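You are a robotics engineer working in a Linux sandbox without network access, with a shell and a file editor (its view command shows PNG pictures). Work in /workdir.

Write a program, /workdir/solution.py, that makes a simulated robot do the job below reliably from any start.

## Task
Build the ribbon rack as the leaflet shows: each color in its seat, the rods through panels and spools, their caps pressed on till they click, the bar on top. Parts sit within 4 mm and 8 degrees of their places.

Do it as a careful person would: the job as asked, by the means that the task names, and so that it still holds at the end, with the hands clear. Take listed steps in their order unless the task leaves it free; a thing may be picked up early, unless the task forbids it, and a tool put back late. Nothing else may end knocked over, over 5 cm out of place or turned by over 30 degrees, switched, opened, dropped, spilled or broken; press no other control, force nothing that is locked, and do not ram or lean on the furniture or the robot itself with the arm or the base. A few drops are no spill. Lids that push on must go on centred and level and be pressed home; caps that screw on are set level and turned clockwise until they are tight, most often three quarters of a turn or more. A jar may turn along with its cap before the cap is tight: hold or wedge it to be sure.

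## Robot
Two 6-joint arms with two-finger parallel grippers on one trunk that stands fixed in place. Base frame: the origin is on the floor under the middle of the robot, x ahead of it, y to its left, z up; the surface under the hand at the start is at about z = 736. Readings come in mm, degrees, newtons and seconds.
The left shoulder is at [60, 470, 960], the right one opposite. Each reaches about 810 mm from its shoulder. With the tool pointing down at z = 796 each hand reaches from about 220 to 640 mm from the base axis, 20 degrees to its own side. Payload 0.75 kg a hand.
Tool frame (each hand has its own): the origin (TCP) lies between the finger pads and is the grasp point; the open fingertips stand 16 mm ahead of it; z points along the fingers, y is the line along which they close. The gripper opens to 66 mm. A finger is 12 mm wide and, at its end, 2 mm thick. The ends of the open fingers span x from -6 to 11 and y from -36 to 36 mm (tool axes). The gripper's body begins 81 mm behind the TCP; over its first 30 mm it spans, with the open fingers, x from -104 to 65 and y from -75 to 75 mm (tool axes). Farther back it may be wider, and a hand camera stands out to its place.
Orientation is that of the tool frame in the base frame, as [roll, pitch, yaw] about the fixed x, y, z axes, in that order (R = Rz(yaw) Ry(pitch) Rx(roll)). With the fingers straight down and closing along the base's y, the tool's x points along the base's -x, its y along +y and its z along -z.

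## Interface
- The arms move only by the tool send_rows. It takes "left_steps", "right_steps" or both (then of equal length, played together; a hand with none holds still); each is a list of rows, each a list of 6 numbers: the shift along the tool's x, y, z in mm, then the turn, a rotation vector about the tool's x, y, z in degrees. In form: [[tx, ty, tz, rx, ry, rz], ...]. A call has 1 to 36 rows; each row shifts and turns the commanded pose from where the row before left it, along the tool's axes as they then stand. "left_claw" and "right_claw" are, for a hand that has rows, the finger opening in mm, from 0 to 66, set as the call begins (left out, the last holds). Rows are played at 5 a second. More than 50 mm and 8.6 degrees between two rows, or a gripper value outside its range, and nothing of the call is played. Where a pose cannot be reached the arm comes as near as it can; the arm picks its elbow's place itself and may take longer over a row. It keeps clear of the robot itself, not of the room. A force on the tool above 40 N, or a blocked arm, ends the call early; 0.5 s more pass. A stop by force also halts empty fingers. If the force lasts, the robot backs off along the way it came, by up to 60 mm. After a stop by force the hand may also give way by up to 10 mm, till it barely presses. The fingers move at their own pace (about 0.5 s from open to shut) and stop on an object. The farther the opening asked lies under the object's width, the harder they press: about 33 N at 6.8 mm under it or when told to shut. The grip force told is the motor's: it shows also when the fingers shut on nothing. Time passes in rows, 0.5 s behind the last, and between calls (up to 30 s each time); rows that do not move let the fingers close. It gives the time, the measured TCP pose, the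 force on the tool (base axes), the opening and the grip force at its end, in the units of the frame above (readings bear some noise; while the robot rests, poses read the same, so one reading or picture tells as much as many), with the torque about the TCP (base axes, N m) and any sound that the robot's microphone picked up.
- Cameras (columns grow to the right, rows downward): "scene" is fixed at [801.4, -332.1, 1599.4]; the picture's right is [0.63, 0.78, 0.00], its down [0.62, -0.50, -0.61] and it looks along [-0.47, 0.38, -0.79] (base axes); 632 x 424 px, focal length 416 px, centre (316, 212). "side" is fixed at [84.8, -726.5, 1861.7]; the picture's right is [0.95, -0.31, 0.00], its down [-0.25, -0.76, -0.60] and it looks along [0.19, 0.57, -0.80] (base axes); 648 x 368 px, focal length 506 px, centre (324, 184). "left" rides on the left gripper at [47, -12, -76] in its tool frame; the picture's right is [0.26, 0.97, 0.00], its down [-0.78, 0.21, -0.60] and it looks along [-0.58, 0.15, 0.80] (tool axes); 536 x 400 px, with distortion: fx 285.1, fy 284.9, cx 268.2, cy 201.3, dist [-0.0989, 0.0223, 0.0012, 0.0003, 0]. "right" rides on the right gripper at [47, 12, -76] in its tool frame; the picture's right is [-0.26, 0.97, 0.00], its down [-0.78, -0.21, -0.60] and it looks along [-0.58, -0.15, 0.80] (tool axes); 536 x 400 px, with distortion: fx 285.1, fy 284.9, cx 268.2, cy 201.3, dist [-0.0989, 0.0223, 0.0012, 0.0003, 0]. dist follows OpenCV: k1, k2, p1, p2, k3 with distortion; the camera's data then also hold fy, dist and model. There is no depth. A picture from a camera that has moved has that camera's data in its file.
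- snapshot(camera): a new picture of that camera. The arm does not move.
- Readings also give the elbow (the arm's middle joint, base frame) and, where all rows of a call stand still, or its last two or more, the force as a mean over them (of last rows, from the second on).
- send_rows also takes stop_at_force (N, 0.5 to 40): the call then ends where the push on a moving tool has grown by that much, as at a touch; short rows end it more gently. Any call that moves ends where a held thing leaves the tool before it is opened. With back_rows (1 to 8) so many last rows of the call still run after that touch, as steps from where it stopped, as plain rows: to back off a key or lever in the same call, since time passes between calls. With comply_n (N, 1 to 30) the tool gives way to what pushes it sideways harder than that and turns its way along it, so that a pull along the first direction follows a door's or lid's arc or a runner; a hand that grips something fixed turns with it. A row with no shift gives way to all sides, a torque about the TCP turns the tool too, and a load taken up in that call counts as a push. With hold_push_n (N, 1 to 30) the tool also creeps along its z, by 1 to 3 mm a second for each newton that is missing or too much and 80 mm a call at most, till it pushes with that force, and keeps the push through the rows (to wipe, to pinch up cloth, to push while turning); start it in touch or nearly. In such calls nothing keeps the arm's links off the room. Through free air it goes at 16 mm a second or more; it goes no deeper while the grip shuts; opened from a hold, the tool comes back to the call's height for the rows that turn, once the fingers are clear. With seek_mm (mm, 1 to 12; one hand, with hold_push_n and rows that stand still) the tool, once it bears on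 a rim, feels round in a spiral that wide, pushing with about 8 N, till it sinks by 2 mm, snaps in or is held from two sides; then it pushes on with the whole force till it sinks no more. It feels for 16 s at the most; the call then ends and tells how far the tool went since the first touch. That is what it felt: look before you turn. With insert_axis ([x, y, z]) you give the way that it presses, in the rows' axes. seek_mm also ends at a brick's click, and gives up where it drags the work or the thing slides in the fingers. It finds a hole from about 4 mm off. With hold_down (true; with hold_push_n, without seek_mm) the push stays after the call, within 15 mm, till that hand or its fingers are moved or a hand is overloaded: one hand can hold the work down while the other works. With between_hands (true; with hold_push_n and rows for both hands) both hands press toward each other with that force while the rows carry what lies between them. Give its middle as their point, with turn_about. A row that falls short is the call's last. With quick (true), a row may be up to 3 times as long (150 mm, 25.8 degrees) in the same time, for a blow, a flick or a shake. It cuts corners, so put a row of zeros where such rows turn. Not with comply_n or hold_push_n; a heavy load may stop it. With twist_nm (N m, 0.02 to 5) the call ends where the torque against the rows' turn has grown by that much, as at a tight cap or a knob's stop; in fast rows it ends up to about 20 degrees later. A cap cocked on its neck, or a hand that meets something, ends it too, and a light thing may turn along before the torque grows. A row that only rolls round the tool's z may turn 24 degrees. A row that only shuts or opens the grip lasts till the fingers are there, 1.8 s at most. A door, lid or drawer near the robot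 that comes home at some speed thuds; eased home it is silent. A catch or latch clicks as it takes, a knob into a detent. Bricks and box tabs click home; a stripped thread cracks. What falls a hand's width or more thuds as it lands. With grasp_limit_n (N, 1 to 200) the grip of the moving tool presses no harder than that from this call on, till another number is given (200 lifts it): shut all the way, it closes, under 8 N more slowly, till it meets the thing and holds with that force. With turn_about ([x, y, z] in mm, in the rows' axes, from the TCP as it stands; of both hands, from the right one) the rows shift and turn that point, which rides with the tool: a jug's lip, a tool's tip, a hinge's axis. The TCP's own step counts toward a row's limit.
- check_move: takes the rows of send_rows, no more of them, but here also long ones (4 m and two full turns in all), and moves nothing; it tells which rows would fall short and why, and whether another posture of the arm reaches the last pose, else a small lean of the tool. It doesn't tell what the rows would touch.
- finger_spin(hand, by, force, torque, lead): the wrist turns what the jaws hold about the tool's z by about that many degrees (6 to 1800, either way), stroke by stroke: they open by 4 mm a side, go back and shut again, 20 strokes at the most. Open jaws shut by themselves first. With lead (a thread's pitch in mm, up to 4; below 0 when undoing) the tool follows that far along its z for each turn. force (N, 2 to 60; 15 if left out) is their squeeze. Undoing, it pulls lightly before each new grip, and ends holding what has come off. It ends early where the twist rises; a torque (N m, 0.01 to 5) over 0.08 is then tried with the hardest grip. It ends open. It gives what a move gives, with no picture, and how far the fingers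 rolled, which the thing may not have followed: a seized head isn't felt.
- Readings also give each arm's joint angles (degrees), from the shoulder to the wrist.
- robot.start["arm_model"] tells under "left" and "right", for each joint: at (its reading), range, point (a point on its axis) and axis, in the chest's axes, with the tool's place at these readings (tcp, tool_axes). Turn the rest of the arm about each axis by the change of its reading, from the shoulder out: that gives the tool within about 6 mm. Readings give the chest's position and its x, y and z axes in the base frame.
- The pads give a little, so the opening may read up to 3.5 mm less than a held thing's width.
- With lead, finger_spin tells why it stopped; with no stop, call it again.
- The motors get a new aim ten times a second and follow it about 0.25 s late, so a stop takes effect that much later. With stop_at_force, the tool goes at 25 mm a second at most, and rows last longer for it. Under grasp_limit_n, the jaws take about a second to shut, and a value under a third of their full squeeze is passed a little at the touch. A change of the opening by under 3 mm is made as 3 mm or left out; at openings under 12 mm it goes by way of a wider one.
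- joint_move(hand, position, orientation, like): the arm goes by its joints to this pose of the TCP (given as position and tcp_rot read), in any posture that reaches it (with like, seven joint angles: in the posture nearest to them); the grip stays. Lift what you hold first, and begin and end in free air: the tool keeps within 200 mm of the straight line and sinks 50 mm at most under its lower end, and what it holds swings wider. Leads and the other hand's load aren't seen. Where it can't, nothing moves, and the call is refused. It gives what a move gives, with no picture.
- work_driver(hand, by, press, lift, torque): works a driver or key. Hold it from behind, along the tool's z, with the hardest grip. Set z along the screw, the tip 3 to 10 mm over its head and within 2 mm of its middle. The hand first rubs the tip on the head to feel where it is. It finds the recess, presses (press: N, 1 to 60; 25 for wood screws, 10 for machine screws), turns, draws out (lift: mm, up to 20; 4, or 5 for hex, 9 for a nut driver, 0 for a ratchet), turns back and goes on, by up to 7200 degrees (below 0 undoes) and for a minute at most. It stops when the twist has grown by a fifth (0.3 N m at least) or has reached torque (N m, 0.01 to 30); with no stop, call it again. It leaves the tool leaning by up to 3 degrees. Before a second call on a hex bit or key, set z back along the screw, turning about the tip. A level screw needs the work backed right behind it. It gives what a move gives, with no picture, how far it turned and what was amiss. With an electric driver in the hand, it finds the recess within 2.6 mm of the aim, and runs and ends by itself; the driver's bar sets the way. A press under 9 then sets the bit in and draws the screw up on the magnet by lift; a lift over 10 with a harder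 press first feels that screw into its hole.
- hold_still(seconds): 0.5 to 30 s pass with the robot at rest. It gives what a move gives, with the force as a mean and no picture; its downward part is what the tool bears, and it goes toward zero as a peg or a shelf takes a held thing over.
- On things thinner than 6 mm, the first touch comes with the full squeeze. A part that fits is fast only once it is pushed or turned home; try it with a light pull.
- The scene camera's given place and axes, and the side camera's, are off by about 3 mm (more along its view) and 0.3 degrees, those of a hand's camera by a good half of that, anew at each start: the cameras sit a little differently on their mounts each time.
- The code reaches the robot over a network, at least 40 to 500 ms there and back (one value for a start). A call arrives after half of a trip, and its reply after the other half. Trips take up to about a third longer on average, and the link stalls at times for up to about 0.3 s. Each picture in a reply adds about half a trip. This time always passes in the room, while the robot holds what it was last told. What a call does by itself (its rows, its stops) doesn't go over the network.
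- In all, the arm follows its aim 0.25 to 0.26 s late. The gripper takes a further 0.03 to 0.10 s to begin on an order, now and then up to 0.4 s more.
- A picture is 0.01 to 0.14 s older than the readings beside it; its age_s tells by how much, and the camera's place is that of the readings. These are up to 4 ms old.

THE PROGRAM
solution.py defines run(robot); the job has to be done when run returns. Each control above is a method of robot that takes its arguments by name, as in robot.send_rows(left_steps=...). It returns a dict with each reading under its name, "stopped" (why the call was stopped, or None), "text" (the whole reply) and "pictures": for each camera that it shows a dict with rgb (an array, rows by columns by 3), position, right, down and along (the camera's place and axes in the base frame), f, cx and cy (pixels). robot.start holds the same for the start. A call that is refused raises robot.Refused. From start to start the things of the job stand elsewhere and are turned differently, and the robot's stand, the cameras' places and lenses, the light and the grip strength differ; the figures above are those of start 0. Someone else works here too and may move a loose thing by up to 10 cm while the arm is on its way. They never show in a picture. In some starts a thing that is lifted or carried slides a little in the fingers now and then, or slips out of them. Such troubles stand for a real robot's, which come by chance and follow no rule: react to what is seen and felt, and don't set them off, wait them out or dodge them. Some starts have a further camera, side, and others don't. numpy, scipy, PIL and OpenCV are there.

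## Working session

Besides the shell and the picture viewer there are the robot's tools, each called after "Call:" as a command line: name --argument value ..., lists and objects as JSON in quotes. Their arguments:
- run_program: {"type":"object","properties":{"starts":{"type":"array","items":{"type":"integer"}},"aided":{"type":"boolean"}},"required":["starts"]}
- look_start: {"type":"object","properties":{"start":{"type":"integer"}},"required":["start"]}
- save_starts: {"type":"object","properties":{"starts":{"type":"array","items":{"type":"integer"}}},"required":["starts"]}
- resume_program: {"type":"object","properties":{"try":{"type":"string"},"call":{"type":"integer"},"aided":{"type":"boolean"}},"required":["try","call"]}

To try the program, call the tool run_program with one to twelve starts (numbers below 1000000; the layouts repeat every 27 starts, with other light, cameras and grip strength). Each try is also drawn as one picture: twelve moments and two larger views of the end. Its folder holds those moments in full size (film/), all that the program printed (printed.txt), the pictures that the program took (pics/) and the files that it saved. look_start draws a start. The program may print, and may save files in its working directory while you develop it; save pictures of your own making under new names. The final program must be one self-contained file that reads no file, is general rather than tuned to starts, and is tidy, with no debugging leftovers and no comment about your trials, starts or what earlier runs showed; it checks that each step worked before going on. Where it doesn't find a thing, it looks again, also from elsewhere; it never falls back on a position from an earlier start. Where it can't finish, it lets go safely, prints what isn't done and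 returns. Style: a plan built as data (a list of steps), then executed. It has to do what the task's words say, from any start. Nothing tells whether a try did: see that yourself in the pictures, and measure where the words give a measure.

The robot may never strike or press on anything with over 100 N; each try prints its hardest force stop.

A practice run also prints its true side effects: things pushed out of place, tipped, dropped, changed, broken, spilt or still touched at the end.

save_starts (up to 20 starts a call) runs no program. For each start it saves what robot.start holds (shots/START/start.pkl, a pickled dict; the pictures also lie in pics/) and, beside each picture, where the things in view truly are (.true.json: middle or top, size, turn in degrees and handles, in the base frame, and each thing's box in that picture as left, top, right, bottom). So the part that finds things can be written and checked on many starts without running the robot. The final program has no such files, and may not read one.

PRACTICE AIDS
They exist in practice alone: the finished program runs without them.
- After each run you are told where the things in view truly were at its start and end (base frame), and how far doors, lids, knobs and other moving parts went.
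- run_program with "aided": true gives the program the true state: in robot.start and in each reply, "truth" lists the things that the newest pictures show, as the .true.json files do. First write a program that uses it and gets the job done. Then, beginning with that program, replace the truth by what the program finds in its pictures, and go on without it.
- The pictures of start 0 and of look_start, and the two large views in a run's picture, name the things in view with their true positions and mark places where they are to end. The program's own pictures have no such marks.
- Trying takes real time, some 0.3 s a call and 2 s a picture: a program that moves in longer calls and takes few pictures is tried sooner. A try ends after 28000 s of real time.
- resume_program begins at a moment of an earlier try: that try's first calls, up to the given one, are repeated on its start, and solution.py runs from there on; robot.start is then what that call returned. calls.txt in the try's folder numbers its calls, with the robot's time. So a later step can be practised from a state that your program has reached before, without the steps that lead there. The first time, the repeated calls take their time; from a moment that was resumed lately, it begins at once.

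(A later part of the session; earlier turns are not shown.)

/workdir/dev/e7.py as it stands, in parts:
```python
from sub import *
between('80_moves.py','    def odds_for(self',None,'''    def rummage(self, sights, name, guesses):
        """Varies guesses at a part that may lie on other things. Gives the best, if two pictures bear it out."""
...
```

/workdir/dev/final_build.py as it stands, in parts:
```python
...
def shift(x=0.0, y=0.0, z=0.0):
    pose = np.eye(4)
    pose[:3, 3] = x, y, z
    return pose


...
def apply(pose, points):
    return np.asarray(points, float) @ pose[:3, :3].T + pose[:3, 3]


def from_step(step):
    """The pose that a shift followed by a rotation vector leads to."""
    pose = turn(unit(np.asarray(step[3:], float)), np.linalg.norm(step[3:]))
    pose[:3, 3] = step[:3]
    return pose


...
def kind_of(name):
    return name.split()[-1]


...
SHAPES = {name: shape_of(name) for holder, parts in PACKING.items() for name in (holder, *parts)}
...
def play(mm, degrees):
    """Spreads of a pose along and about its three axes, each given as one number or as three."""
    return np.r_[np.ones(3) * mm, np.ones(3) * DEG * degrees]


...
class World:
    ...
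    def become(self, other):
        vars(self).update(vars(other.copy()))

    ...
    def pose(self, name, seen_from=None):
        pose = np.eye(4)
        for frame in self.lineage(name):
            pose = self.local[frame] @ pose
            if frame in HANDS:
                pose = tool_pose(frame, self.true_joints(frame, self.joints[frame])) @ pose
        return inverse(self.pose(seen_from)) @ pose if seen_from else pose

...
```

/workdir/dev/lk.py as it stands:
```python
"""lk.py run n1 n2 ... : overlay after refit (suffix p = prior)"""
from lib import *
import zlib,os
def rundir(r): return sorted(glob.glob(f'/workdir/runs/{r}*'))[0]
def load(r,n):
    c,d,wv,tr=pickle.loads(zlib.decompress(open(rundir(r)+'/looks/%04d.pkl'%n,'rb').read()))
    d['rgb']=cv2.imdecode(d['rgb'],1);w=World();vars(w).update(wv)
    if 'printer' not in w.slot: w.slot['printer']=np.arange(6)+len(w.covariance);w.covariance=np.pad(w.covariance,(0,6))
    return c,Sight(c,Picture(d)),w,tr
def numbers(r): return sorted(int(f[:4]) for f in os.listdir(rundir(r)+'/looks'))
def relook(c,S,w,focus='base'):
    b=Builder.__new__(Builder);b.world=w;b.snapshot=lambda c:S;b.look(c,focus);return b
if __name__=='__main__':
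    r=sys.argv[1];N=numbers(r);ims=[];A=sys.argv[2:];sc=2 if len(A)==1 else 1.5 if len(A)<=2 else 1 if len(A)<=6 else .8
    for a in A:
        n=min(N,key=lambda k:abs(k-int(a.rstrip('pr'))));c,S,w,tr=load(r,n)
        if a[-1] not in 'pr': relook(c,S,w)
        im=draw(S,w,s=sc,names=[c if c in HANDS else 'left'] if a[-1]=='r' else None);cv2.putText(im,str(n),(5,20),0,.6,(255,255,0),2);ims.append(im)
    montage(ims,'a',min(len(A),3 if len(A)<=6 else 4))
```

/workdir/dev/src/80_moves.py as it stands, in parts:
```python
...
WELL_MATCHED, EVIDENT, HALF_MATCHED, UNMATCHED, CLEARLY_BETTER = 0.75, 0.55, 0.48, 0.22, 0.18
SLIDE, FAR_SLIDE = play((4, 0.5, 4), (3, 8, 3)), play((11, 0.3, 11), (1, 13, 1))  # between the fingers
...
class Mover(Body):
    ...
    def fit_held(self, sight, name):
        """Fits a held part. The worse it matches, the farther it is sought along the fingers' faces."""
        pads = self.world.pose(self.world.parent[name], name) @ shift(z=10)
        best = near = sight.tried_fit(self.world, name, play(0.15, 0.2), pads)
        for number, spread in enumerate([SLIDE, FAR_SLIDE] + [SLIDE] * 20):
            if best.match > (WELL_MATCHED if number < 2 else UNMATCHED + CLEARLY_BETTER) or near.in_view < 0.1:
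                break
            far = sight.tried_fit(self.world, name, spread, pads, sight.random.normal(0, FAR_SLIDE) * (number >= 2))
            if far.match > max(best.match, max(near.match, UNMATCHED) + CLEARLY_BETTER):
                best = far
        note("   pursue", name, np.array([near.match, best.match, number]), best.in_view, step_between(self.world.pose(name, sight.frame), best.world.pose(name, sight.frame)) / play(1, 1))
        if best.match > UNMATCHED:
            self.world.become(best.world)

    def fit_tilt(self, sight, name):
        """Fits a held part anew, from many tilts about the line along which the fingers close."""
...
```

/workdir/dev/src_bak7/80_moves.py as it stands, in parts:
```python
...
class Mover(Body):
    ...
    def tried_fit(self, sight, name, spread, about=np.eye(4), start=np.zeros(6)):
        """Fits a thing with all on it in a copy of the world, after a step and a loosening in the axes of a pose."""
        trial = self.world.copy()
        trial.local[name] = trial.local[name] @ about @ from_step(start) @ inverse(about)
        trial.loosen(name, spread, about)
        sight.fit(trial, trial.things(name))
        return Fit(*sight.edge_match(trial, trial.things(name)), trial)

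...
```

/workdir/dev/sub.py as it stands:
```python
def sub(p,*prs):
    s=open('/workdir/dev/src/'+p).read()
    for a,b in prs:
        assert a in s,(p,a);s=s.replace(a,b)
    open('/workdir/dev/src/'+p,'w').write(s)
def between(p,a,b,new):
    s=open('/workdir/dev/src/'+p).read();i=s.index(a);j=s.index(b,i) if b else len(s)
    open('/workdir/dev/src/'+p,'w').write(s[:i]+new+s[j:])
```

View /workdir/v/a.png

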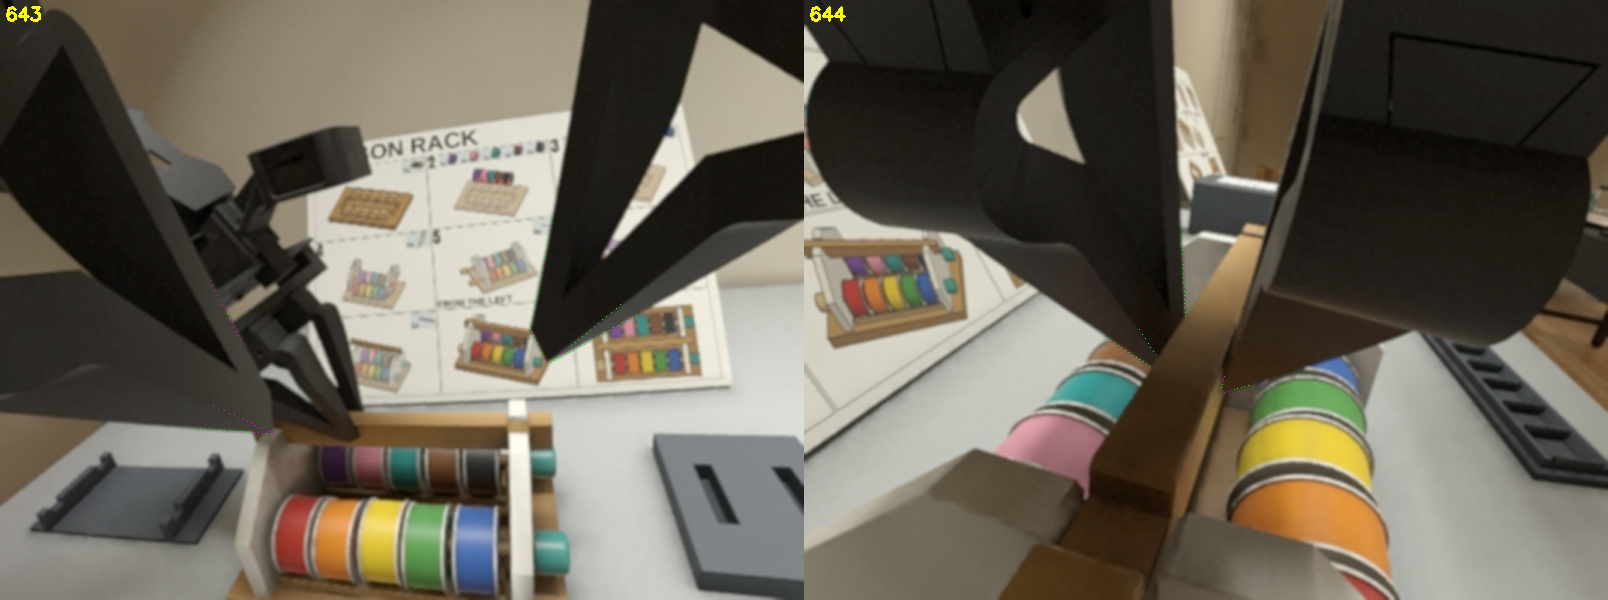

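```bash
cd /workdir/runs/047_start73 && awk -F'[][]' '$2>=499 && $2<=542' log.txt | grep -v "mv l" | cut -c1-200 | sed -e 's/  */ /g' -e 's/dq.*F/F/'; cd /workdir/dev;  export OMP_NUM_THREADS=1 OPENBLAS_NUM_THREADS=1 && python lk.py 047_start73 505 507 508 515 526 535; python - <<'E'
from lk import *
r='047_start73'
for n in [k for k in numbers(r) if 500<k<545]:
    c,S,w,tr=load(r,n)
    print(n,c,apply(w.pose('bar'),9*Z).round(),[(t['centre'],t['yaw'],t.get('tilt')) for t in tr if 'bar' in t['name']])
E
```

```text
[499] grasp bar 11.00 32.80
[500] mv r [ 444.4 -229.5 811.9] F [4.9, 0.8, -4.6] w 11.00
[501] pursue bar [0.85 0.85 0. ] 0.39 [ 0.1 -0.25 -0.95 -0.24 -0.15 -0.09]
[501] in hand [ 0.08 -0.25 -0.93 -0.24 -0.14 -0.09]
[502] mv r [524.7 -7.5 909.8] F [-9.2, -6.8, 0.8] w 11.00
[502] watch [ 75 35 160] 0.23
[504] pursue base [0.61 0.61] 0.96 [-1.59 0.32 -0.19 -0.13 0.23 -0.12]
[504] pursue bar [0.79 0.79 0. ] 0.71 [-0.88 -1.67 0.57 0.19 0.57 -0.21]
[505] pursue bar [ 0.35 0.35 21. ] 0.38 [ 0.06 0.38 -0.4 0.21 -0.13 0.1 ]
[505] pursue base [0.56 0.56] 0.16 [-0.12 1.13 -0.22 0.1 -0.04 -0.45]
[506] mv r [528. -7.5 873.8] F [2.2, 2.1, 1.6] w 11.00
[507] pursue base [0.59 0.59] 0.95 [ 0.09 -0.05 0. -0.03 0.02 0.02]
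[507] pursue bar [0.77 0.77 0. ] 0.77 [-0.64 -0.3 -0.1 -0.17 0.21 -0.06]
[508] pursue bar [ 0.29 0.53 21. ] 0.69 [-10.09 -2.78 -21.24 -7.06 24.06 -1.71]
[508] pursue base [0.5 0.5] 0.24 [0.13 0.17 0.36 0.05 0.07 0. ]
[509] mv r [527.7 -6.5 901.1] F [-1.7, -1.3, -4.4] w 11.00
[509] TROUBLE the bar has slid in the fingers
[512] choice 22.76 right table [404. -16. 0.] lean 64.59
[513] mv r [407.8 -51.7 839.5] F [-4.8, -2.7, 2.5] w 11.00
[514] pursue bar [0.4 0.4 2. ] 0.72 [ 0.09 -0.32 -0. -1.28 0.06 0.06]
[515] mv r [407. -52.3 805.8] F [-4.8, -3.1, 3.3] w 11.00
[516] pursue bar [0.28 0.74 4. ] 0.33 [-25.55 0.11 -6.35 0.43 -0.87 0.01]
[517] mv r [407.9 -51.6 828.7] F [5.8, 3.2, -6.2] w 11.00
[517] TROUBLE the bar has slid in the fingers
[520] choice 9.06 right table [404. -16. 0.] lean 63.89
[521] mv r [406.4 -25.4 846.2] F [-4.6, -4.5, 2.1] w 11.00
[522] pursue bar [0.65 0.65 2. ] 0.33 [-0.01 -0.08 -0.05 -0.04 -0.02 -0.09]
[523] mv r [406.9 -25.9 811. ] F [-4.9, -3.8, 2.0] w 11.00
[524] pursue bar [0.7 0.7 2. ] 0.33 [ 0.04 0.07 0.15 -0.02 0.13 0.03]
[525] mv r [407.3 -25.5 806.8] F [-4.1, -2.5, 2.9] w 11.00
[525] align [0.35 0.39 0.8 ] [-0.35 0.34 0.56]
[526] mv r [407.3 -23.2 785.6] F [-5.4, -4.0, 5.0] w 11.00
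[527] pursue bar [0.34 0.63 3. ] 0.35 [ 0.19 3.5 -16.44 2.07 0.13 -2.23]
[528] mv r [407.4 -23.1 834.4] F [4.4, 4.5, -4.9] w 11.00
[528] TROUBLE the bar has slid in the fingers
[531] choice 9.01 right table [404. -68. 0.] lean 63.86
[532] mv r [408.2 -77.1 862.7] F [1.0, 1.3, 3.2] w 11.00
[533] pursue bar [0.49 0.49 2. ] 0.33 [-2.43 -0.2 -0.36 0.39 2.12 -0.18]
[534] mv r [408.5 -77.7 828.7] F [-3.4, -3.3, 2.4] w 11.00
[535] pursue bar [0.58 0.58 2. ] 0.33 [-0.04 0.09 0.4 0.22 0.23 -0.06]
[536] mv r [408.1 -78. 822. ] F [-4.5, -3.5, 2.6] w 11.00
[536] align [0.27 0.21 0.54] [ 0.27 -0.08 -0.4 ]
[537] mv r [407.5 -76.9 797.8] F [-3.5, -2.9, 2.4] w 11.00
[538] pursue bar [0.58 0.58 2. ] 0.33 [ 0.05 -0.16 -0.04 0.12 -0.26 -0.02]
[538] stage -2 [-0.38 1.11 -2.14] [-0.02 0.48 0.22]
[540] mv r [ 416.4 -130.6 822.9] F [5.5, 2.7, -5.2] w 22.00
[542] pursue bar [0. 0.81] 0.39 [ 2.1 19.24 -2.05 -6.25 -4.77 13.16]
[542] TROUBLE the bar is not where it was
   pursue bar [ 0.35  0.35 21.  ] 0.3780487804878049 [ 0.06  0.38 -0.4   0.21 -0.13  0.1 ]
   pursue base [0.56 0.56] 0.1588761810044754 [-0.12  1.13 -0.22  0.1  -0.04 -0.45]
   pursue base [0.59 0.59] 0.9471690170490423 [ 0.09 -0.05  0.   -0.03  0.02  0.02]
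   pursue bar [ 0.29  0.53 21.  ] 0.6871165644171779 [-10.09  -2.78 -21.24  -7.06  24.06  -1.71]
   pursue base [0.5 0.5] 0.24453238908560718 [0.13 0.17 0.36 0.05 0.07 0.  ]
   pursue bar [0.4 0.4 2. ] 0.7205882352941176 [ 0.09 -0.32 -0.   -1.28  0.06  0.06]
   pursue base [0.55 0.55] 0.5691234787364966 [-2.05 -0.28 -0.18 -0.05  0.41  1.16]
   pursue bar [0.34 0.63 3.  ] 0.35470941883767537 [  0.19   3.5  -16.44   2.07   0.13  -2.23]
   pursue base [0.59 0.59] 0.02501510574018127 [-0.47  0.83 -0.26  0.02 -0.04  0.14]
   pursue bar [0.58 0.58 2.  ] 0.3268101761252446 [-0.04  0.09  0.4   0.22  0.23 -0.06]
   pursue base [0.41 0.41] 0.6798838053740015 [-0.94 -0.69 -1.55 -0.31  0.18  1.04]
501 right [ 440. -201.  798.] [([439.0, -200.0, 798.0], 95.0, 8)]
504 left [522.  21. 895.] [([520.0, 23.0, 895.0], 96.0, 1)]
505 right [523.  21. 895.] [([520.0, 23.0, 895.0], 96.0, 1)]
507 left [526.  21. 859.] [([523.0, 23.0, 858.0], 96.0, 0)]
508 right [526.  21. 859.] [([523.0, 23.0, 858.0], 96.0, 0)]
514 right [405. -16. 815.] [([404.0, -19.0, 838.0], 91.0, 25)]
516 right [404. -16. 781.] [([403.0, -19.0, 805.0], 90.0, 26)]
522 right [404. -16. 815.] [([402.0, 8.0, 843.0], 91.0, 25)]
524 right [404. -16. 780.] [([403.0, 7.0, 809.0], 91.0, 25)]
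527 right [405. -13. 755.] [([403.0, 11.0, 781.0], 92.0, 19)]
533 right [403. -67. 815.] [([403.0, -43.0, 858.0], 94.0, 18)]
535 right [404. -68. 781.] [([403.0, -43.0, 826.0], 95.0, 19)]
538 right [403. -67. 751.] [([402.0, -43.0, 795.0], 95.0, 20)]
542 right [404. -68. 753.] [([402.0, -43.0, 795.0], 95.0, 20)]
```

View /workdir/v/a.png

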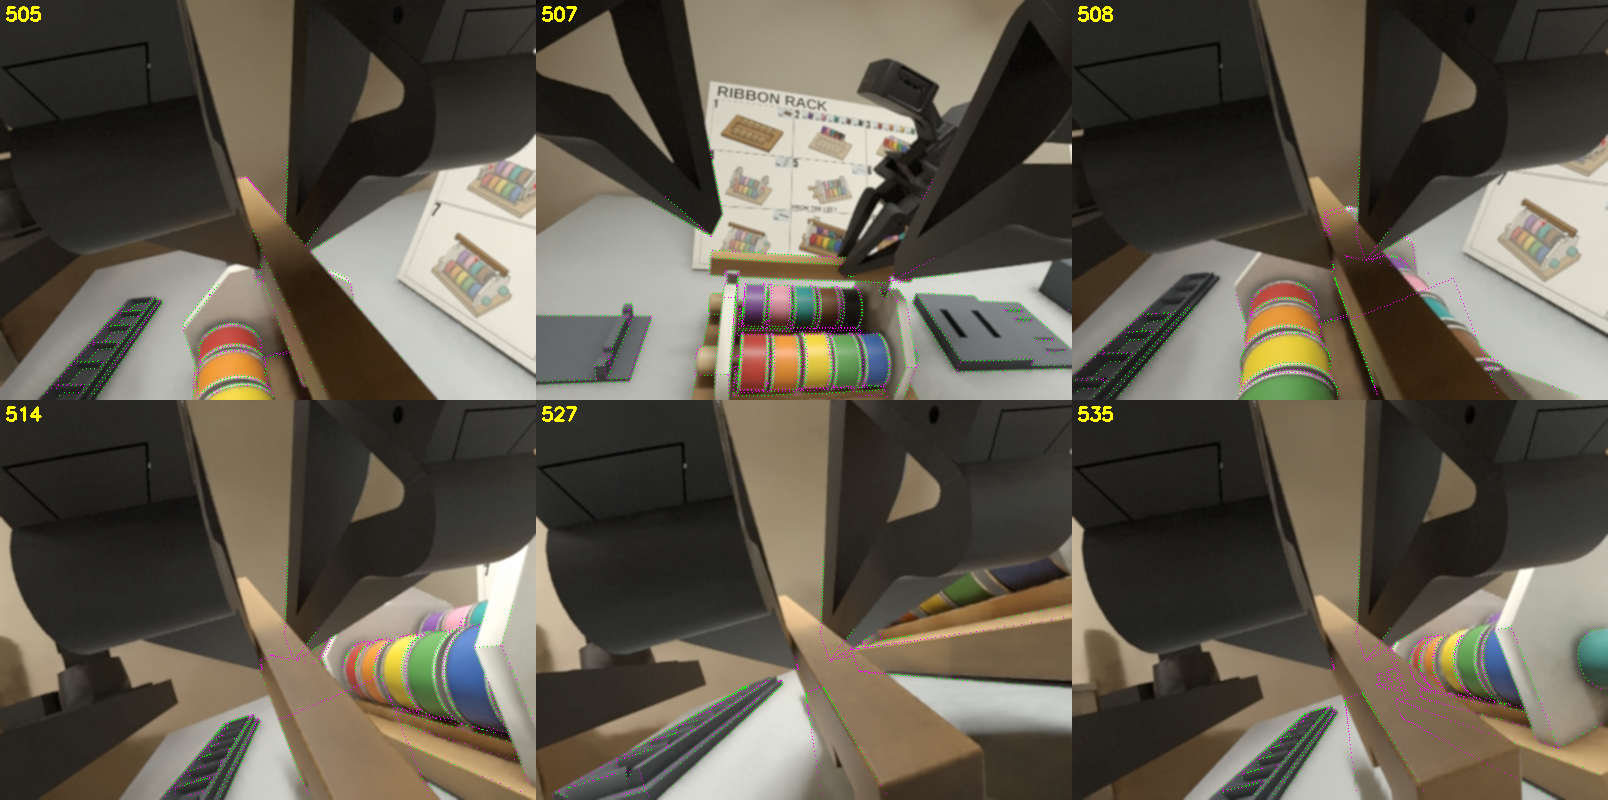

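```bash
cd /workdir/runs/047_start74 && awk -F'[][]' '$2>=458 && $2<=473' log.txt | grep -v "mv " | cut -c1-200 | sed -e 's/  */ /g' ; cd /workdir/dev;  export OMP_NUM_THREADS=1 OPENBLAS_NUM_THREADS=1 && python lk.py 047_start74 461 472 >/dev/null; python - <<'E'
from lk import *
r='047_start74'
for n in [k for k in numbers(r) if 457<k<477 or 540<k<546]:
    c,S,w,tr=load(r,n)
    print(n,c,apply(w.pose('bar'),9*Z).round(1),apply(w.pose('base'),16*Z).round(1),[(t['centre'],t.get('tilt')) for t in tr if 'bar' in t['name'] or 'base' in t['name']][::-1])
E
```

```text
[458] pursue bar [0.74 0.74 2. ] 0.53 [-0.6 0.43 -0.82 -0.13 -1. 0.47]
[458] in hand [-0.61 0.43 -0.81 -0.13 -1. 0.46]
[459] watch [ 75 35 190] 0.55
[461] pursue base [0.53 0.53] 0.97 [ 0.43 -1.36 -0.87 0.05 0.07 -0.46]
[461] pursue bar [0.76 0.76 0. ] 0.81 [-0.5 -0.39 -2.9 0.12 4.76 0.84]
[462] pursue bar [0.54 0.54 2. ] 0.55 [-0.54 0.94 -0.55 -0.37 -0.07 -0.05]
[462] pursue base [0.79 0.79] 0.40 [ 1.42 2.26 -0.64 0.13 -0.14 0.29]
[464] pursue base [0.5 0.5] 0.94 [ 0.01 -0.08 -0.04 0.02 0.03 0.03]
[464] pursue bar [0.65 0.65 2. ] 0.87 [-0.3 0.29 -1.31 0.09 0.25 0. ]
[465] pursue bar [0.42 0.42 2. ] 0.55 [ 0.01 -0.03 -0.05 -0.03 -0.03 -0.01]
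[465] pursue base [0.76 0.76] 0.46 [-0.36 0.91 0.13 0. 0.43 0.32]
[466] align [0.43 0.83 2.18] [-0.43 0.71 1.98]
[467] align [0.8 0.21 0.91] [-0.8 -0.11 -0.79]
[469] pursue base [0.51 0.51] 0.89 [-0.12 -0.56 -0.05 0.01 0.01 0.2 ]
[469] pursue bar [0.65 0.65 2. ] 0.86 [-0.21 -0.81 0.78 0.05 -0.1 -0.13]
[470] pursue bar [0.5 0.5 2. ] 0.55 [ 0.09 0.27 -0.06 -0.04 -0.05 0.16]
[470] pursue base [0.73 0.73] 0.45 [ 0.73 0.52 -0.19 -0.2 -0.32 -0.02]
[470] stage 8 [-0.3 0.03 9.6 ] [0.09 0.4 0.05]
[472] pursue base [0.49 0.49] 0.86 [-0.41 0.06 -0.04 0.01 -0. 0.02]
[472] pursue bar [0.76 0.76 0. ] 0.83 [-0.07 -0.35 0.19 -0.05 0.16 0. ]
[473] pursue bar [0.52 0.52 2. ] 0.51 [-0.08 0.16 -0. -0.3 -0.04 -0.09]
[473] pursue base [0.52 0.52] 0.45 [ 0.28 0.14 0. 0.08 -0.16 -0.14]
[473] stage -0.50 [-0.64 -0.22 4.39] [0.25 0.31 0.01]
[473] CAUGHT bar 4.39 [-0.64 -0.22 4.39] [-0.32 -0.11 0. ]
458 right [606.7 -22.4 798.6] [425.4  33.  759.6] [([606.0, -26.0, 796.0], 31), ([424.0, 30.0, 759.0], 0)]
461 left [426.2  34.1 896.5] [425.4  33.  759.6] [([425.0, 32.0, 892.0], 4), ([424.0, 30.0, 759.0], 0)]
462 right [426.3  34.6 893.4] [423.9  33.4 759.5] [([425.0, 32.0, 892.0], 4), ([424.0, 30.0, 759.0], 0)]
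464 left [422.8  30.7 853.8] [424.4  32.5 759.4] [([422.0, 28.0, 850.0], 2), ([424.0, 30.0, 759.0], 0)]
465 right [422.3  30.5 852.6] [424.2  32.6 759.4] [([422.0, 28.0, 850.0], 2), ([424.0, 30.0, 759.0], 0)]
469 left [423.9  33.1 840.3] [424.3  32.6 759.4] [([425.0, 31.0, 838.0], 2), ([424.0, 30.0, 759.0], 0)]
470 right [424.6  33.  841.1] [423.5  32.8 759.4] [([425.0, 31.0, 838.0], 2), ([424.0, 30.0, 759.0], 0)]
472 left [423.2  33.9 836.1] [423.7  32.8 759.4] [([425.0, 32.0, 833.0], 2), ([424.0, 30.0, 759.0], 0)]
473 right [423.5  33.9 836.3] [423.6  33.2 759.4] [([425.0, 32.0, 833.0], 2), ([424.0, 30.0, 759.0], 0)]
476 left [422.4  36.4 842.9] [423.6  33.2 759.4] [([424.0, 34.0, 838.0], 2), ([424.0, 30.0, 759.0], 0)]
541 right [425.3  33.7 838.4] [426.1  33.6 759.8] [([423.0, 31.0, 838.0], 2), ([424.0, 30.0, 759.0], 0)]
543 left [425.6  33.9 833.7] [426.   33.5 759.8] [([424.0, 31.0, 833.0], 2), ([424.0, 30.0, 759.0], 0)]
544 right [425.9  34.1 833.7] [426.1  33.6 759.8] [([424.0, 31.0, 833.0], 2), ([424.0, 30.0, 759.0], 0)]
```

View /workdir/v/a.png

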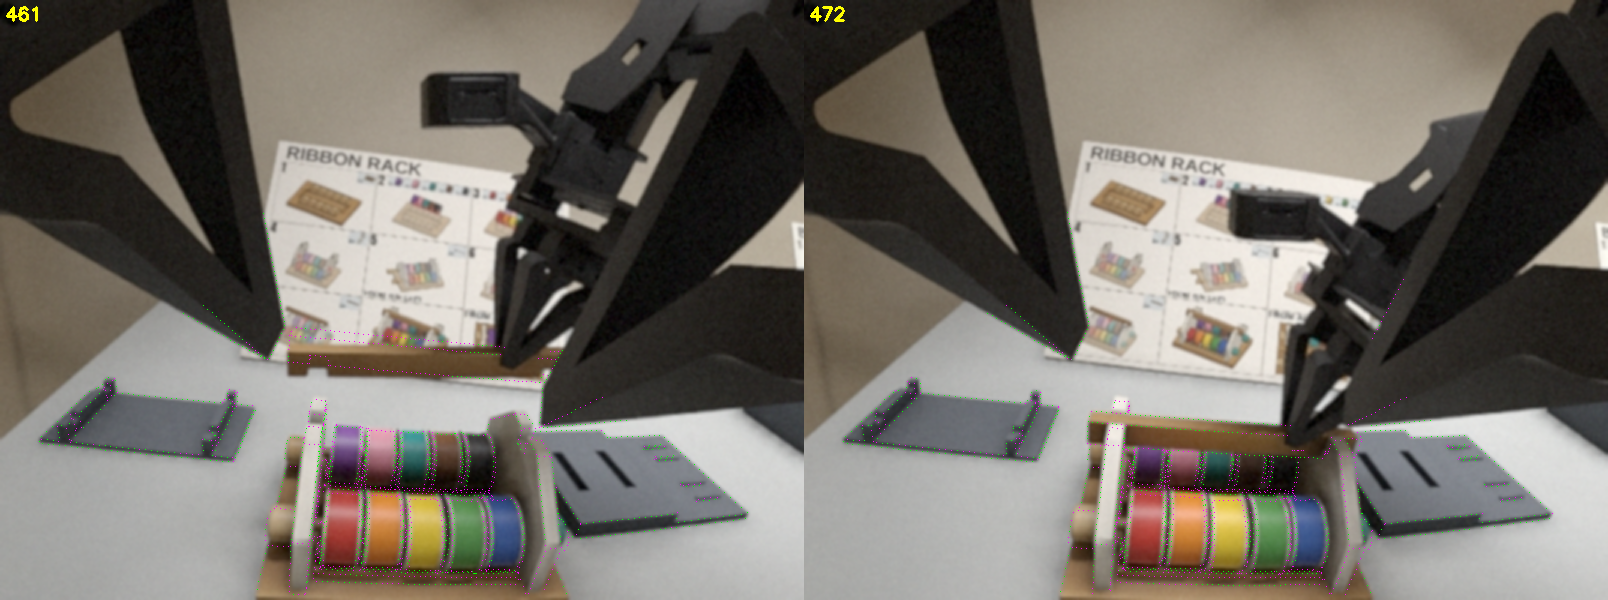

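```bash
cd /workdir/dev;  export OMP_NUM_THREADS=1 OPENBLAS_NUM_THREADS=1 && cat > t_ws.py <<'E'
from lk import *
for d in sorted(sum((glob.glob('/workdir/runs/%s_*'%k) for k in sys.argv[1:]),[])):
    r=os.path.basename(d);N=numbers(r)
    for l in open(d+'/log.txt'):
        m=re.match(r'\[(\d+)\] +pursue (.*?) \[ *([\d.]+) +([\d.]+) +([\d.]+) *\] ([\d.]+) \[(.*)\]',l)
        if m and m[3]!=m[4] and abs(float(m[3])-float(m[4]))>.01:
            n=int(m[1]);name=m[2];c,S,w,tr=load(r,n)
            key={'bar':'tie bar'}.get(name,name.split()[0]+' rib' if 'spool' in name else 'wooden rod' if 'rod' in name else kind_of(name))
            C=SHAPES[name].corners;mid=(C.min(0)+C.max(0))/2
            step=np.array(m[7].split(),float);T=[np.array(t['centre']) for t in tr if key in t['name']]
            e=[min([np.linalg.norm(apply(w.pose(name)@from_step(s*play(1,1)),mid)-t) for t in T],default=-1) for s in (0*step,step)]
            print(r[:3],r[9:],n,name,'own' if w.parent[name]==c else 'watcher',m[3],m[4],'view',m[6],step.round(0),'err before/after %.0f %.0f'%tuple(e))
E
python t_ws.py 031 034 041 047
```

```text
031 29 518 bar own 0.7 0.91 view 0.55 [ 0. -2. -4. -5. -3.  1.] err before/after 5 7
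031 39 340 first rod own 0.39 0.65 view 0.98 [-3. -0. -1. -0.  3. -0.] err before/after 8 4
031 41 267 first panel watcher 0.45 0.69 view 0.43 [-0. -0. -1. -1. -0.  0.] err before/after 3 3
031 43 73 purple spool own 0.38 0.74 view 1.00 [-4. -0.  1.  0.  8.  1.] err before/after 1 3
031 44 172 orange spool own 0.62 0.83 view 0.79 [-0.  0. -1.  1.  4.  0.] err before/after 7 7
031 44 493 bar watcher 0.65 0.83 view 0.79 [-1. -1. -0. -3.  0.  0.] err before/after 8 7
031 45 280 first panel watcher 0.46 0.66 view 0.36 [-0. -0.  0. -0.  0.  0.] err before/after 3 3
031 49 119 brown spool own 0.61 0.81 view 0.37 [ 1.  0. -2.  1.  3.  2.] err before/after 4 4
031 84 67 base own 0.53 0.96 view 0.54 [ 2.  0.  1.  1. -4. -0.] err before/after 3 3
034 51 54 pink spool own 0.61 0.88 view 0.80 [-1.  0. -1. -0.  4.  1.] err before/after 6 6
034 51 344 first rod own 0.47 0.71 view 0.99 [-0.  0.  0. -0.  1.  3.] err before/after 6 7
034 52 250 first panel watcher 0.52 0.84 view 0.51 [-2. -0. -1. -1.  2. -1.] err before/after 4 4
034 52 269 first panel watcher 0.31 0.7 view 0.45 [ 0. -1. -6. -0. -0. -0.] err before/after 8 4
034 52 274 first panel own 0.44 0.83 view 0.74 [-2.  2. -1.  1.  2.  0.] err before/after 4 5
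034 52 348 second panel watcher 0.51 0.78 view 0.39 [-0. -0.  1. -1.  0. -2.] err before/after 5 5
034 53 29 purple spool own 0.4 0.71 view 1.00 [ 0. -0.  0. -1. -1. -1.] err before/after 5 4
034 53 38 purple spool own 0.5 0.7 view 0.94 [-1.  0.  0.  0.  2.  0.] err before/after 8 8
034 53 211 yellow spool own 0.58 0.87 view 1.00 [ 0.  0. -3. -0.  1.  0.] err before/after 9 7
034 53 312 second panel watcher 0.24 0.61 view 0.81 [ 1. -1. -6. -0. -2. -0.] err before/after 11 7
034 53 334 second panel watcher 0.42 0.62 view 0.46 [ 0. -0.  1. -0.  0.  0.] err before/after 7 7
034 55 137 black spool own 0.45 0.71 view 1.00 [-1.  0.  0. -0.  2.  0.] err before/after 3 4
034 55 305 first panel watcher 0.18 0.67 view 0.33 [-0. -1.  4. -1.  0.  1.] err before/after 4 1
034 55 309 first panel watcher 0.25 0.65 view 0.34 [ 0. -4. -4. -2. -0.  0.] err before/after 7 2
034 56 347 first panel watcher 0.64 0.84 view 0.36 [ 1. -1. -1. -1. -1.  0.] err before/after 7 6
034 59 31 purple spool own 0.53 0.74 view 1.00 [-0.  0. -4.  0. -2. -1.] err before/after 10 8
034 59 262 first panel watcher 0.12 0.72 view 0.89 [  0.   1. -13.   0.   0.   0.] err before/after 16 6
034 60 56 pink spool own 0.63 0.87 view 0.37 [ 0.  0. -1.  0. -8. -2.] err before/after 2 2
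034 61 378 second rod own 0.37 0.72 view 0.56 [-3. -0. -0. -0. -0.  0.] err before/after 3 3
034 62 29 purple spool own 0.41 0.72 view 1.00 [-3.  0.  2.  0.  8.  1.] err before/after 4 2
034 62 340 second panel watcher 0.53 0.73 view 0.70 [ 3.  0. -0. -0. -2.  1.] err before/after 2 1
034 62 348 second panel watcher 0.55 0.73 view 0.70 [ 2. -0.  0. -0. -2.  1.] err before/after 2 3
034 62 358 second panel watcher 0.58 0.78 view 0.57 [-1.  0.  0.  0.  1.  1.] err before/after 1 1
034 62 501 bar own 0.31 0.51 view 0.42 [ 3. -1. -3. -1. -5.  1.] err before/after 6 5
034 62 507 bar own 0.44 0.63 view 0.43 [ 3. -0.  2.  2.  6. -2.] err before/after 2 5
034 63 124 brown spool own 0.53 0.71 view 0.94 [ 1. -0.  1.  0. -3. -0.] err before/after 7 7
034 63 143 black spool own 0.43 0.71 view 0.94 [-1. -0.  1.  0.  3.  0.] err before/after 7 8
034 63 165 red spool own 0.33 0.82 view 0.96 [ 0.  0. -2. -0.  2. -0.] err before/after 8 7
034 63 334 second panel watcher 0.16 0.68 view 0.89 [  1.  -1. -16.  -2.  -0.   0.] err before/after 19 5
034 63 461 first cap own 0.03 0.53 view 0.95 [ 9. -0.  0. -0. -3. -1.] err before/after -1 -1
047 64 31 purple spool own 0.4 0.71 view 1.00 [-0. -0. -4. -0. -2.  0.] err before/after 12 7
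047 64 267 first panel watcher 0.27 0.81 view 0.56 [-0.  4. -3.  4. -0.  0.] err before/after 6 4
047 65 117 brown spool own 0.56 0.81 view 0.37 [-1.  0. -1.  0.  3.  2.] err before/after 8 8
047 65 322 first panel watcher 0.4 0.65 view 0.51 [ 0.  1.  0.  0. -0.  0.] err before/after 9 9
047 66 348 second rod own 0.59 0.79 view 0.99 [-3.  0. -1. -0.  3.  0.] err before/after 10 5
047 67 465 bar own 0.62 0.86 view 0.59 [ 1.  1. -1.  1. -1. -0.] err before/after 5 4
047 68 252 first panel watcher 0.47 0.77 view 0.55 [-3.  1. -0.  1.  2. -0.] err before/after 3 2
047 68 292 first panel watcher 0.48 0.69 view 0.39 [ 0. -1. -1. -1. -0.  0.] err before/after 3 3
047 69 97 brown spool own 0.47 0.84 view 0.42 [ 2.  1. -2.  0.  3.  0.] err before/after 4 5
047 70 204 orange spool own 0.66 0.85 view 0.40 [-1. -0. -1. -0.  4. -0.] err before/after 5 5
047 70 269 blue spool own 0.27 0.82 view 1.00 [-1.  0.  0.  0. 16.  1.] err before/after 5 5
047 70 281 blue spool own 0.6 0.79 view 1.00 [ 0. -0. -1.  0.  5. -0.] err before/after 4 3
047 71 329 first panel watcher 0.47 0.69 view 0.38 [-0. -0. -1. -0.  0.  0.] err before/after 6 6
047 72 305 second panel own 0.53 0.83 view 0.58 [-1. -0. -1. -4.  1. -0.] err before/after 3 5
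047 73 74 pink spool own 0.74 0.93 view 1.00 [ 0.  0. -0. -1. -1. -0.] err before/after 3 3
047 73 122 brown spool own 0.44 0.67 view 0.94 [ 1. -0.  1.  0. -3. -0.] err before/after 4 4
047 73 207 yellow spool own 0.42 0.79 view 1.00 [ 0.  0.  1. -0. 11. -0.] err before/after 3 4
047 73 242 green spool own 0.35 0.61 view 0.94 [-1.  0. -3. -0.  4. -0.] err before/after 4 2
047 73 314 first panel watcher 0.39 0.63 view 0.50 [ 1. -0. -1. -0. -1.  0.] err before/after 3 3
047 73 508 bar own 0.29 0.53 view 0.69 [-10.  -3. -21.  -7.  24.  -2.] err before/after 4 24
047 73 516 bar own 0.28 0.74 view 0.33 [-26.   0.  -6.   0.  -1.   0.] err before/after 24 38
047 73 527 bar own 0.34 0.63 view 0.35 [  0.   4. -16.   2.   0.  -2.] err before/after 36 49
047 75 471 second cap own 0.17 0.8 view 0.86 [-5. -0.  1. -0.  1.  1.] err before/after -1 -1
```

```bash
cd /workdir/dev;  PYTHONPATH=. python - <<'E'
from sub import *
sub('80_moves.py',('''        pads = self.world.pose(self.world.parent[name], name) @ shift(z=10)
        best = near = sight.tried_fit(self.world, name, play(0.15, 0.2), pads)
        for number, spread in enumerate([SLIDE, FAR_SLIDE] + [SLIDE] * 20):
            if best.match > (WELL_MATCHED if number < 2 else UNMATCHED + CLEARLY_BETTER) or near.in_view < 0.1:
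''','''        hand = self.world.parent[name]
        pads = self.world.pose(hand, name) @ shift(z=10)
        best = near = sight.tried_fit(self.world, name, play(0.15, 0.2), pads)
        poor_view = near.in_view < 0.1 or (name == "bar" and sight.frame == f"{hand} camera")
        for number, spread in enumerate([SLIDE, FAR_SLIDE] + [SLIDE] * 20):
            if poor_view or best.match > (WELL_MATCHED if number < 2 else UNMATCHED + CLEARLY_BETTER):
'''),('''        if best.match > UNMATCHED:
            self.world.become(best.world)

    def fit_tilt''','''        if best.match > (HALF_MATCHED if poor_view else UNMATCHED):
            self.world.become(best.world)

    def fit_tilt'''))
E
cd ../runs; for s in 70 73; do grep -B7 -A1 "TROUBLE something" 047_start$s/log.txt | sed -e 's/  */ /g' | cut -c1-190; echo; done; grep -B8 "TROUBLE the blue" 047_start70/log.txt | sed -e 's/  */ /g' | cut -c1-190
```

```text
[374] mv r [ 513. -181.8 823.5] dq [ 0.01 3.05 -1.5 -0.13 -1.26 0.26] short [-0.07 -0.06 0.09 0.15 0.14 -0.04] F [-5.9, -4.8, 2.2] w 28.00
[374] align [0.94 0.4 0.17] [-0.94 0.4 0.17]
[375] grasp second panel 8.80 32.90
[376] mv r [ 512.8 -181.2 867.6] dq [ 0. -4.59 -1.92 -0.07 6.52 0.08] short [-0.1 -0.16 0.23 0.53 -0.45 -0.52] F [-0.6, -0.6, -4.8] w 8.80
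[377] pursue second panel [0.83 0.83 0. ] 0.77 [ 0.21 -0.9 -0.02 -0.22 -0.26 0.05]
[377] pursue stand [0.93 0.93] 0.53 [ 0.01 -0.35 0.12 0.01 -0.02 0.06]
[377] in hand [ 0.21 -0.88 -0.03 -0.21 -0.26 0.05]
[379] TROUBLE something holds the right hand up
[381] mv l [ 301. 439.4 1118.4] dq [ 0.05 1.16 -12.49 -0. 11.33 0.01] short [ 0.09 -0.12 -0.5 0.03 0.31 -0.09] F [-4.8, 0.8, -4.8] w 66.00

[197] pursue yellow spool [0.76 0.76 0. ] 1.00 [-0.36 0. -0.94 -0. -0.08 -0.02]
[197] pursue first tray [0.86 0.86] 0.26 [ 0.17 0.08 -0.1 -0.01 -0.08 0.07]
[197] in hand [-0.37 0. -0.92 -0. -0.08 -0.02]
[198] mv l [484.4 19.6 854.4] dq [ 5.14 29.54 -58.96 -16.6 18.12 36.23] short [ 0.01 0.72 -1.05 -0.01 0.81 0.43] F [2.0, -1.9, 3.2] w 45.00
[199] pursue yellow spool [0.69 0.69 2. ] 1.00 [-0.01 0.01 -0.03 0. 0.09 -0.04]
[199] pursue base [0.77 0.77] 0.53 [ 0.06 0.24 -0.49 -0.05 0. -0.14]
[202] mv l [494.2 12.3 844.5] dq [ 0. -0.13 -0.1 -0.02 0.23 0.04] short [-0. -0.18 1.03 -0.02 -0.43 0.04] F [2.4, -1.2, -1.9] w 45.00
[202] TROUBLE something holds the left hand up
[204] mv r [ 300.4 -440.2 1119.1] dq [ -0.01 1.08 -12.41 0. 11.33 -0. ] short [-0.01 -0.19 -0.13 0. 0.16 -0. ] F [-4.7, 0.0, -5.1] w 66.00

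[266] mv r [361. 65.5 803.2] dq [ 0.19 0.51 0.2 0.08 -0.72 -0.15] short [ 0.28 0.25 -0.39 -0.2 0.07 0.05] F [1.2, 2.3, 2.0] w 45.60
[266] align [1.69 2.24 0.42] [1.61 2.24 0.38]
[267] mv r [359.5 67.9 802.3] dq [ 0.29 0.26 -0.41 -0.2 0.08 0.05] short [-0.05 -0.2 0.31 0.19 -0.28 -0.05] F [1.4, 0.9, 2.4] w 45.60
[267] align [0.07 0.16 0.62] [-0.05 0.16 -0.58]
[268] mv r [362. 71.2 796.4] dq [-0.04 1.42 0.61 0.07 -2.19 0.14] short [-0.03 0.69 0.53 0.37 -0.18 0.04] F [-1.2, -2.1, 8.8] w 45.60
[269] pursue blue spool [0.27 0.82 1. ] 1.00 [-0.52 0.13 0.15 0.33 15.62 0.69]
[269] pursue base [0.73 0.73] 0.46 [0.37 0.23 0.16 0.13 0.05 0. ]
[270] mv r [361.5 71.3 829.5] dq [ 0. -2.95 -1.15 0.27 4.09 -0.41] short [-0.04 0.15 -0.49 -0.04 0.54 0.19] F [2.5, 3.6, -3.8] w 45.60
[270] TROUBLE the blue spool has slid in the fingers
```

```bash
cd /workdir/runs; awk -F'[][]' '$2>=365 && $2<=386' 047_start70/log.txt | grep -E "choice|mv|REPLY" | sed -e 's/  */ /g' | cut -c1-190; echo; awk -F'[][]' '$2>=187 && $2<=225' 047_start73/log.txt | grep -E "choice|mv l|REPLY|TROU|stage|align" | sed -e 's/  */ /g' | cut -c1-190; sed -n '378,379p' 047_start70/calls.txt | cut -c1-300;  sed -n '200,202p' 047_start73/calls.txt | cut -c1-300; cd ../dev; export OMP_NUM_THREADS=1 OPENBLAS_NUM_THREADS=1; python lk.py 047_start73 199 207 > /dev/null
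```

```text
[366] mv l [443. 177.8 873.8] dq [-0. -5.5 -2.97 -0.01 8.49 0.02] short [ 0.07 0.2 0.32 0.02 -0.21 0.02] F [0.3, 0.1, -4.0] w 19.80
[368] choice 4.54 right base [75.5 0. 18.6] lean 24.00
[369] mv l [ 300.8 439.2 1061.3] dq [-30.2 -51.87 30.02 -0.18 22.98 -10.09] short [-0.25 -0.21 0.45 0.2 -0.27 0.01] F [5.2, -3.1, 2.6] w 66.00
[370] mv r [ 491.7 -196.8 877.7] dq [-10.88 -20.58 25.19 -51.52 -6.74 79.75] short [ 0.15 -0.16 0.15 -0.02 -0.2 0.05] F [-1.0, -0.5, 2.1] w 66.00
[372] mv r [ 506.8 -185.9 841.2] dq [-0.01 6.73 -3.12 0.52 -3.68 -0.34] short [ 0. 0.13 0.03 -0.18 0.09 0.26] F [-5.0, -3.9, 2.2] w 28.00
[374] mv r [ 513. -181.8 823.5] dq [ 0.01 3.05 -1.5 -0.13 -1.26 0.26] short [-0.07 -0.06 0.09 0.15 0.14 -0.04] F [-5.9, -4.8, 2.2] w 28.00
[376] mv r [ 512.8 -181.2 867.6] dq [ 0. -4.59 -1.92 -0.07 6.52 0.08] short [-0.1 -0.16 0.23 0.53 -0.45 -0.52] F [-0.6, -0.6, -4.8] w 8.80
[381] mv l [ 301. 439.4 1118.4] dq [ 0.05 1.16 -12.49 -0. 11.33 0.01] short [ 0.09 -0.12 -0.5 0.03 0.31 -0.09] F [-4.8, 0.8, -4.8] w 66.00
[382] choice 3.25 right base [75.5 0. 18.6] lean 24.21
[383] mv r [363.8 45.7 882. ] dq [-0.37 1.25 -0.75 0.01 0.22 -0.24] short [-0.01 0.31 -0.35 0.09 0.34 -0.24] F [7.4, 16.8, -1.5] w 8.80
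[384] mv l [431.4 195. 913.4] dq [ 14.88 42.28 -3.49 39.8 -38.17 -108.93] short [ 0.04 0.22 0.19 -0.13 0.14 -0.03] F [-6.6, 3.6, 0.2] w 66.00

[188] choice 0.79 left base [ 0. -36. 41.4] lean 18.00
[190] mv l [344.9 187. 838.7] dq [ 29.95 39.43 2.1 23.52 -47.25 -86.37] short [ 0.08 -0.18 0.04 0.04 -0.09 -0.07] F [2.9, -1.2, 1.9] w 66.00
[192] mv l [342.7 174. 798.8] dq [ 1.78 6.04 -0.1 2.92 -5.99 -2.33] short [ 0.06 -0.23 0.12 -0.09 -0.09 0.07] F [-4.2, 5.1, 2.3] w 66.00
[194] mv l [341.8 168.7 784.1] dq [ 0.79 2.54 -0.25 1.47 -2.49 -1.19] short [ 0.08 0.14 0.1 0.16 -0.37 -0.39] F [-3.8, 4.2, 2.9] w 66.00
[194] align [0.02 0.05 1.28] [-0.02 0.05 -1.28]
[196] mv l [341. 168.3 828.9] dq [-0. -6.22 -1.04 -4.13 6.53 5.21] short [-0. -0.01 0.02 -0.22 -0.3 0.41] F [-1.6, 0.2, -6.3] w 45.00
[198] mv l [484.4 19.6 854.4] dq [ 5.14 29.54 -58.96 -16.6 18.12 36.23] short [ 0.01 0.72 -1.05 -0.01 0.81 0.43] F [2.0, -1.9, 3.2] w 45.00
[202] mv l [494.2 12.3 844.5] dq [ 0. -0.13 -0.1 -0.02 0.23 0.04] short [-0. -0.18 1.03 -0.02 -0.43 0.04] F [2.4, -1.2, -1.9] w 45.00
[202] TROUBLE something holds the left hand up
[205] choice 0.22 left base [ 0. -36. 41.4] lean 18.01
[206] mv l [484. 17.4 852.7] dq [ 0.27 -1.11 -0.13 -0.64 4.15 1.07] short [-0.13 -0.01 0.06 0.06 -0. -0.03] F [1.0, -1.7, 2.8] w 45.00
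[208] mv l [483.8 18.6 851.4] dq [ 0. -0. -0. -0. -0. 0.] short [ 0.01 -0.11 0.03 0. -0.17 0. ] F [-4.3, 4.1, -0.1] w 45.00
[208] TROUBLE the yellow spool has slid in the fingers
[211] choice 0.41 left base [ 0. -36. 41.4] lean 28.86
[212] mv l [488.2 23.5 849.8] dq [ -2.83 -5.43 13.52 13.46 -14.9 -12.66] short [ 0.26 -0.23 0.23 0.25 0.01 -0.46] F [1.9, -1.7, 2.7] w 45.00
[214] mv l [484.1 21.1 818.1] dq [ 0.35 2.64 2. 2.22 -4.6 -2.99] short [-0.13 0.03 0.2 0.32 -0.3 -0.29] F [1.4, -2.1, 2.0] w 45.00
[216] mv l [486.1 23.2 810.2] dq [-0.16 0.55 0.21 0.78 -0.82 -0.85] short [ 0.18 0.01 -0.37 -0.33 0.5 0.45] F [2.3, -0.9, 2.6] w 45.00
[216] align [1.26 1.33 1.39] [-1.23 1.33 -1.36]
[217] mv l [483.3 23.5 809.1] dq [ 0.18 0.01 -0.37 -0.34 0.5 0.47] short [ 0.01 0.05 -0.51 -0.03 0.06 0.07] F [-3.8, 4.0, 1.6] w 45.00
[217] align [2.04 1.62 2.57] [-2.03 -1.62 -2.51]
[218] mv l [482.1 22.7 808.6] dq [ 0.01 0.05 -0.51 -0.03 0.06 0.07] short [-0.14 -0.05 -0.32 0.26 -0.24 -0.23] F [-6.1, 5.3, 1.2] w 45.00
[218] align [1.59 2.97 3.11] [-1.56 -2.97 -3.02]
[219] mv l [486.2 22.2 812.1] dq [-0.14 -0.05 -0.32 0.25 -0.24 -0.23] short [ 0.13 0.1 -0.21 -0.33 0.39 0.07] F [2.8, -1.8, 1.9] w 45.00
[219] align [0.23 1.27 0.56] [-0.15 1.27 0.56]
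[220] mv l [486.1 21.7 796.2] dq [ 0.13 1.84 -0. 0.65 -1.39 -1.18] short [ 0.05 0.13 0. -0.05 0.12 0.02] F [0.4, 0.7, 4.1] w 45.00
[221] stage -0.50 [-1.05 0.74 0.98] [ 0.55 1.7 -0.59]
[223] mv l [478.1 50.3 847. ] dq [-1.68 -9.98 8.24 0.02 2.21 -1.02] short [ 0.1 -0.29 0.16 -0.48 0.36 0.88] F [8.3, -7.6, -3.7] w 56.00
[225] choice 0.81 right base [ 26.2 -36. 41.4] lean 22.00
378 650.6 s send_rows
379 651.5 s send_rows
200 399.2 s send_rows
201 400.4 s send_rows
202 401.5 s send_rows
```

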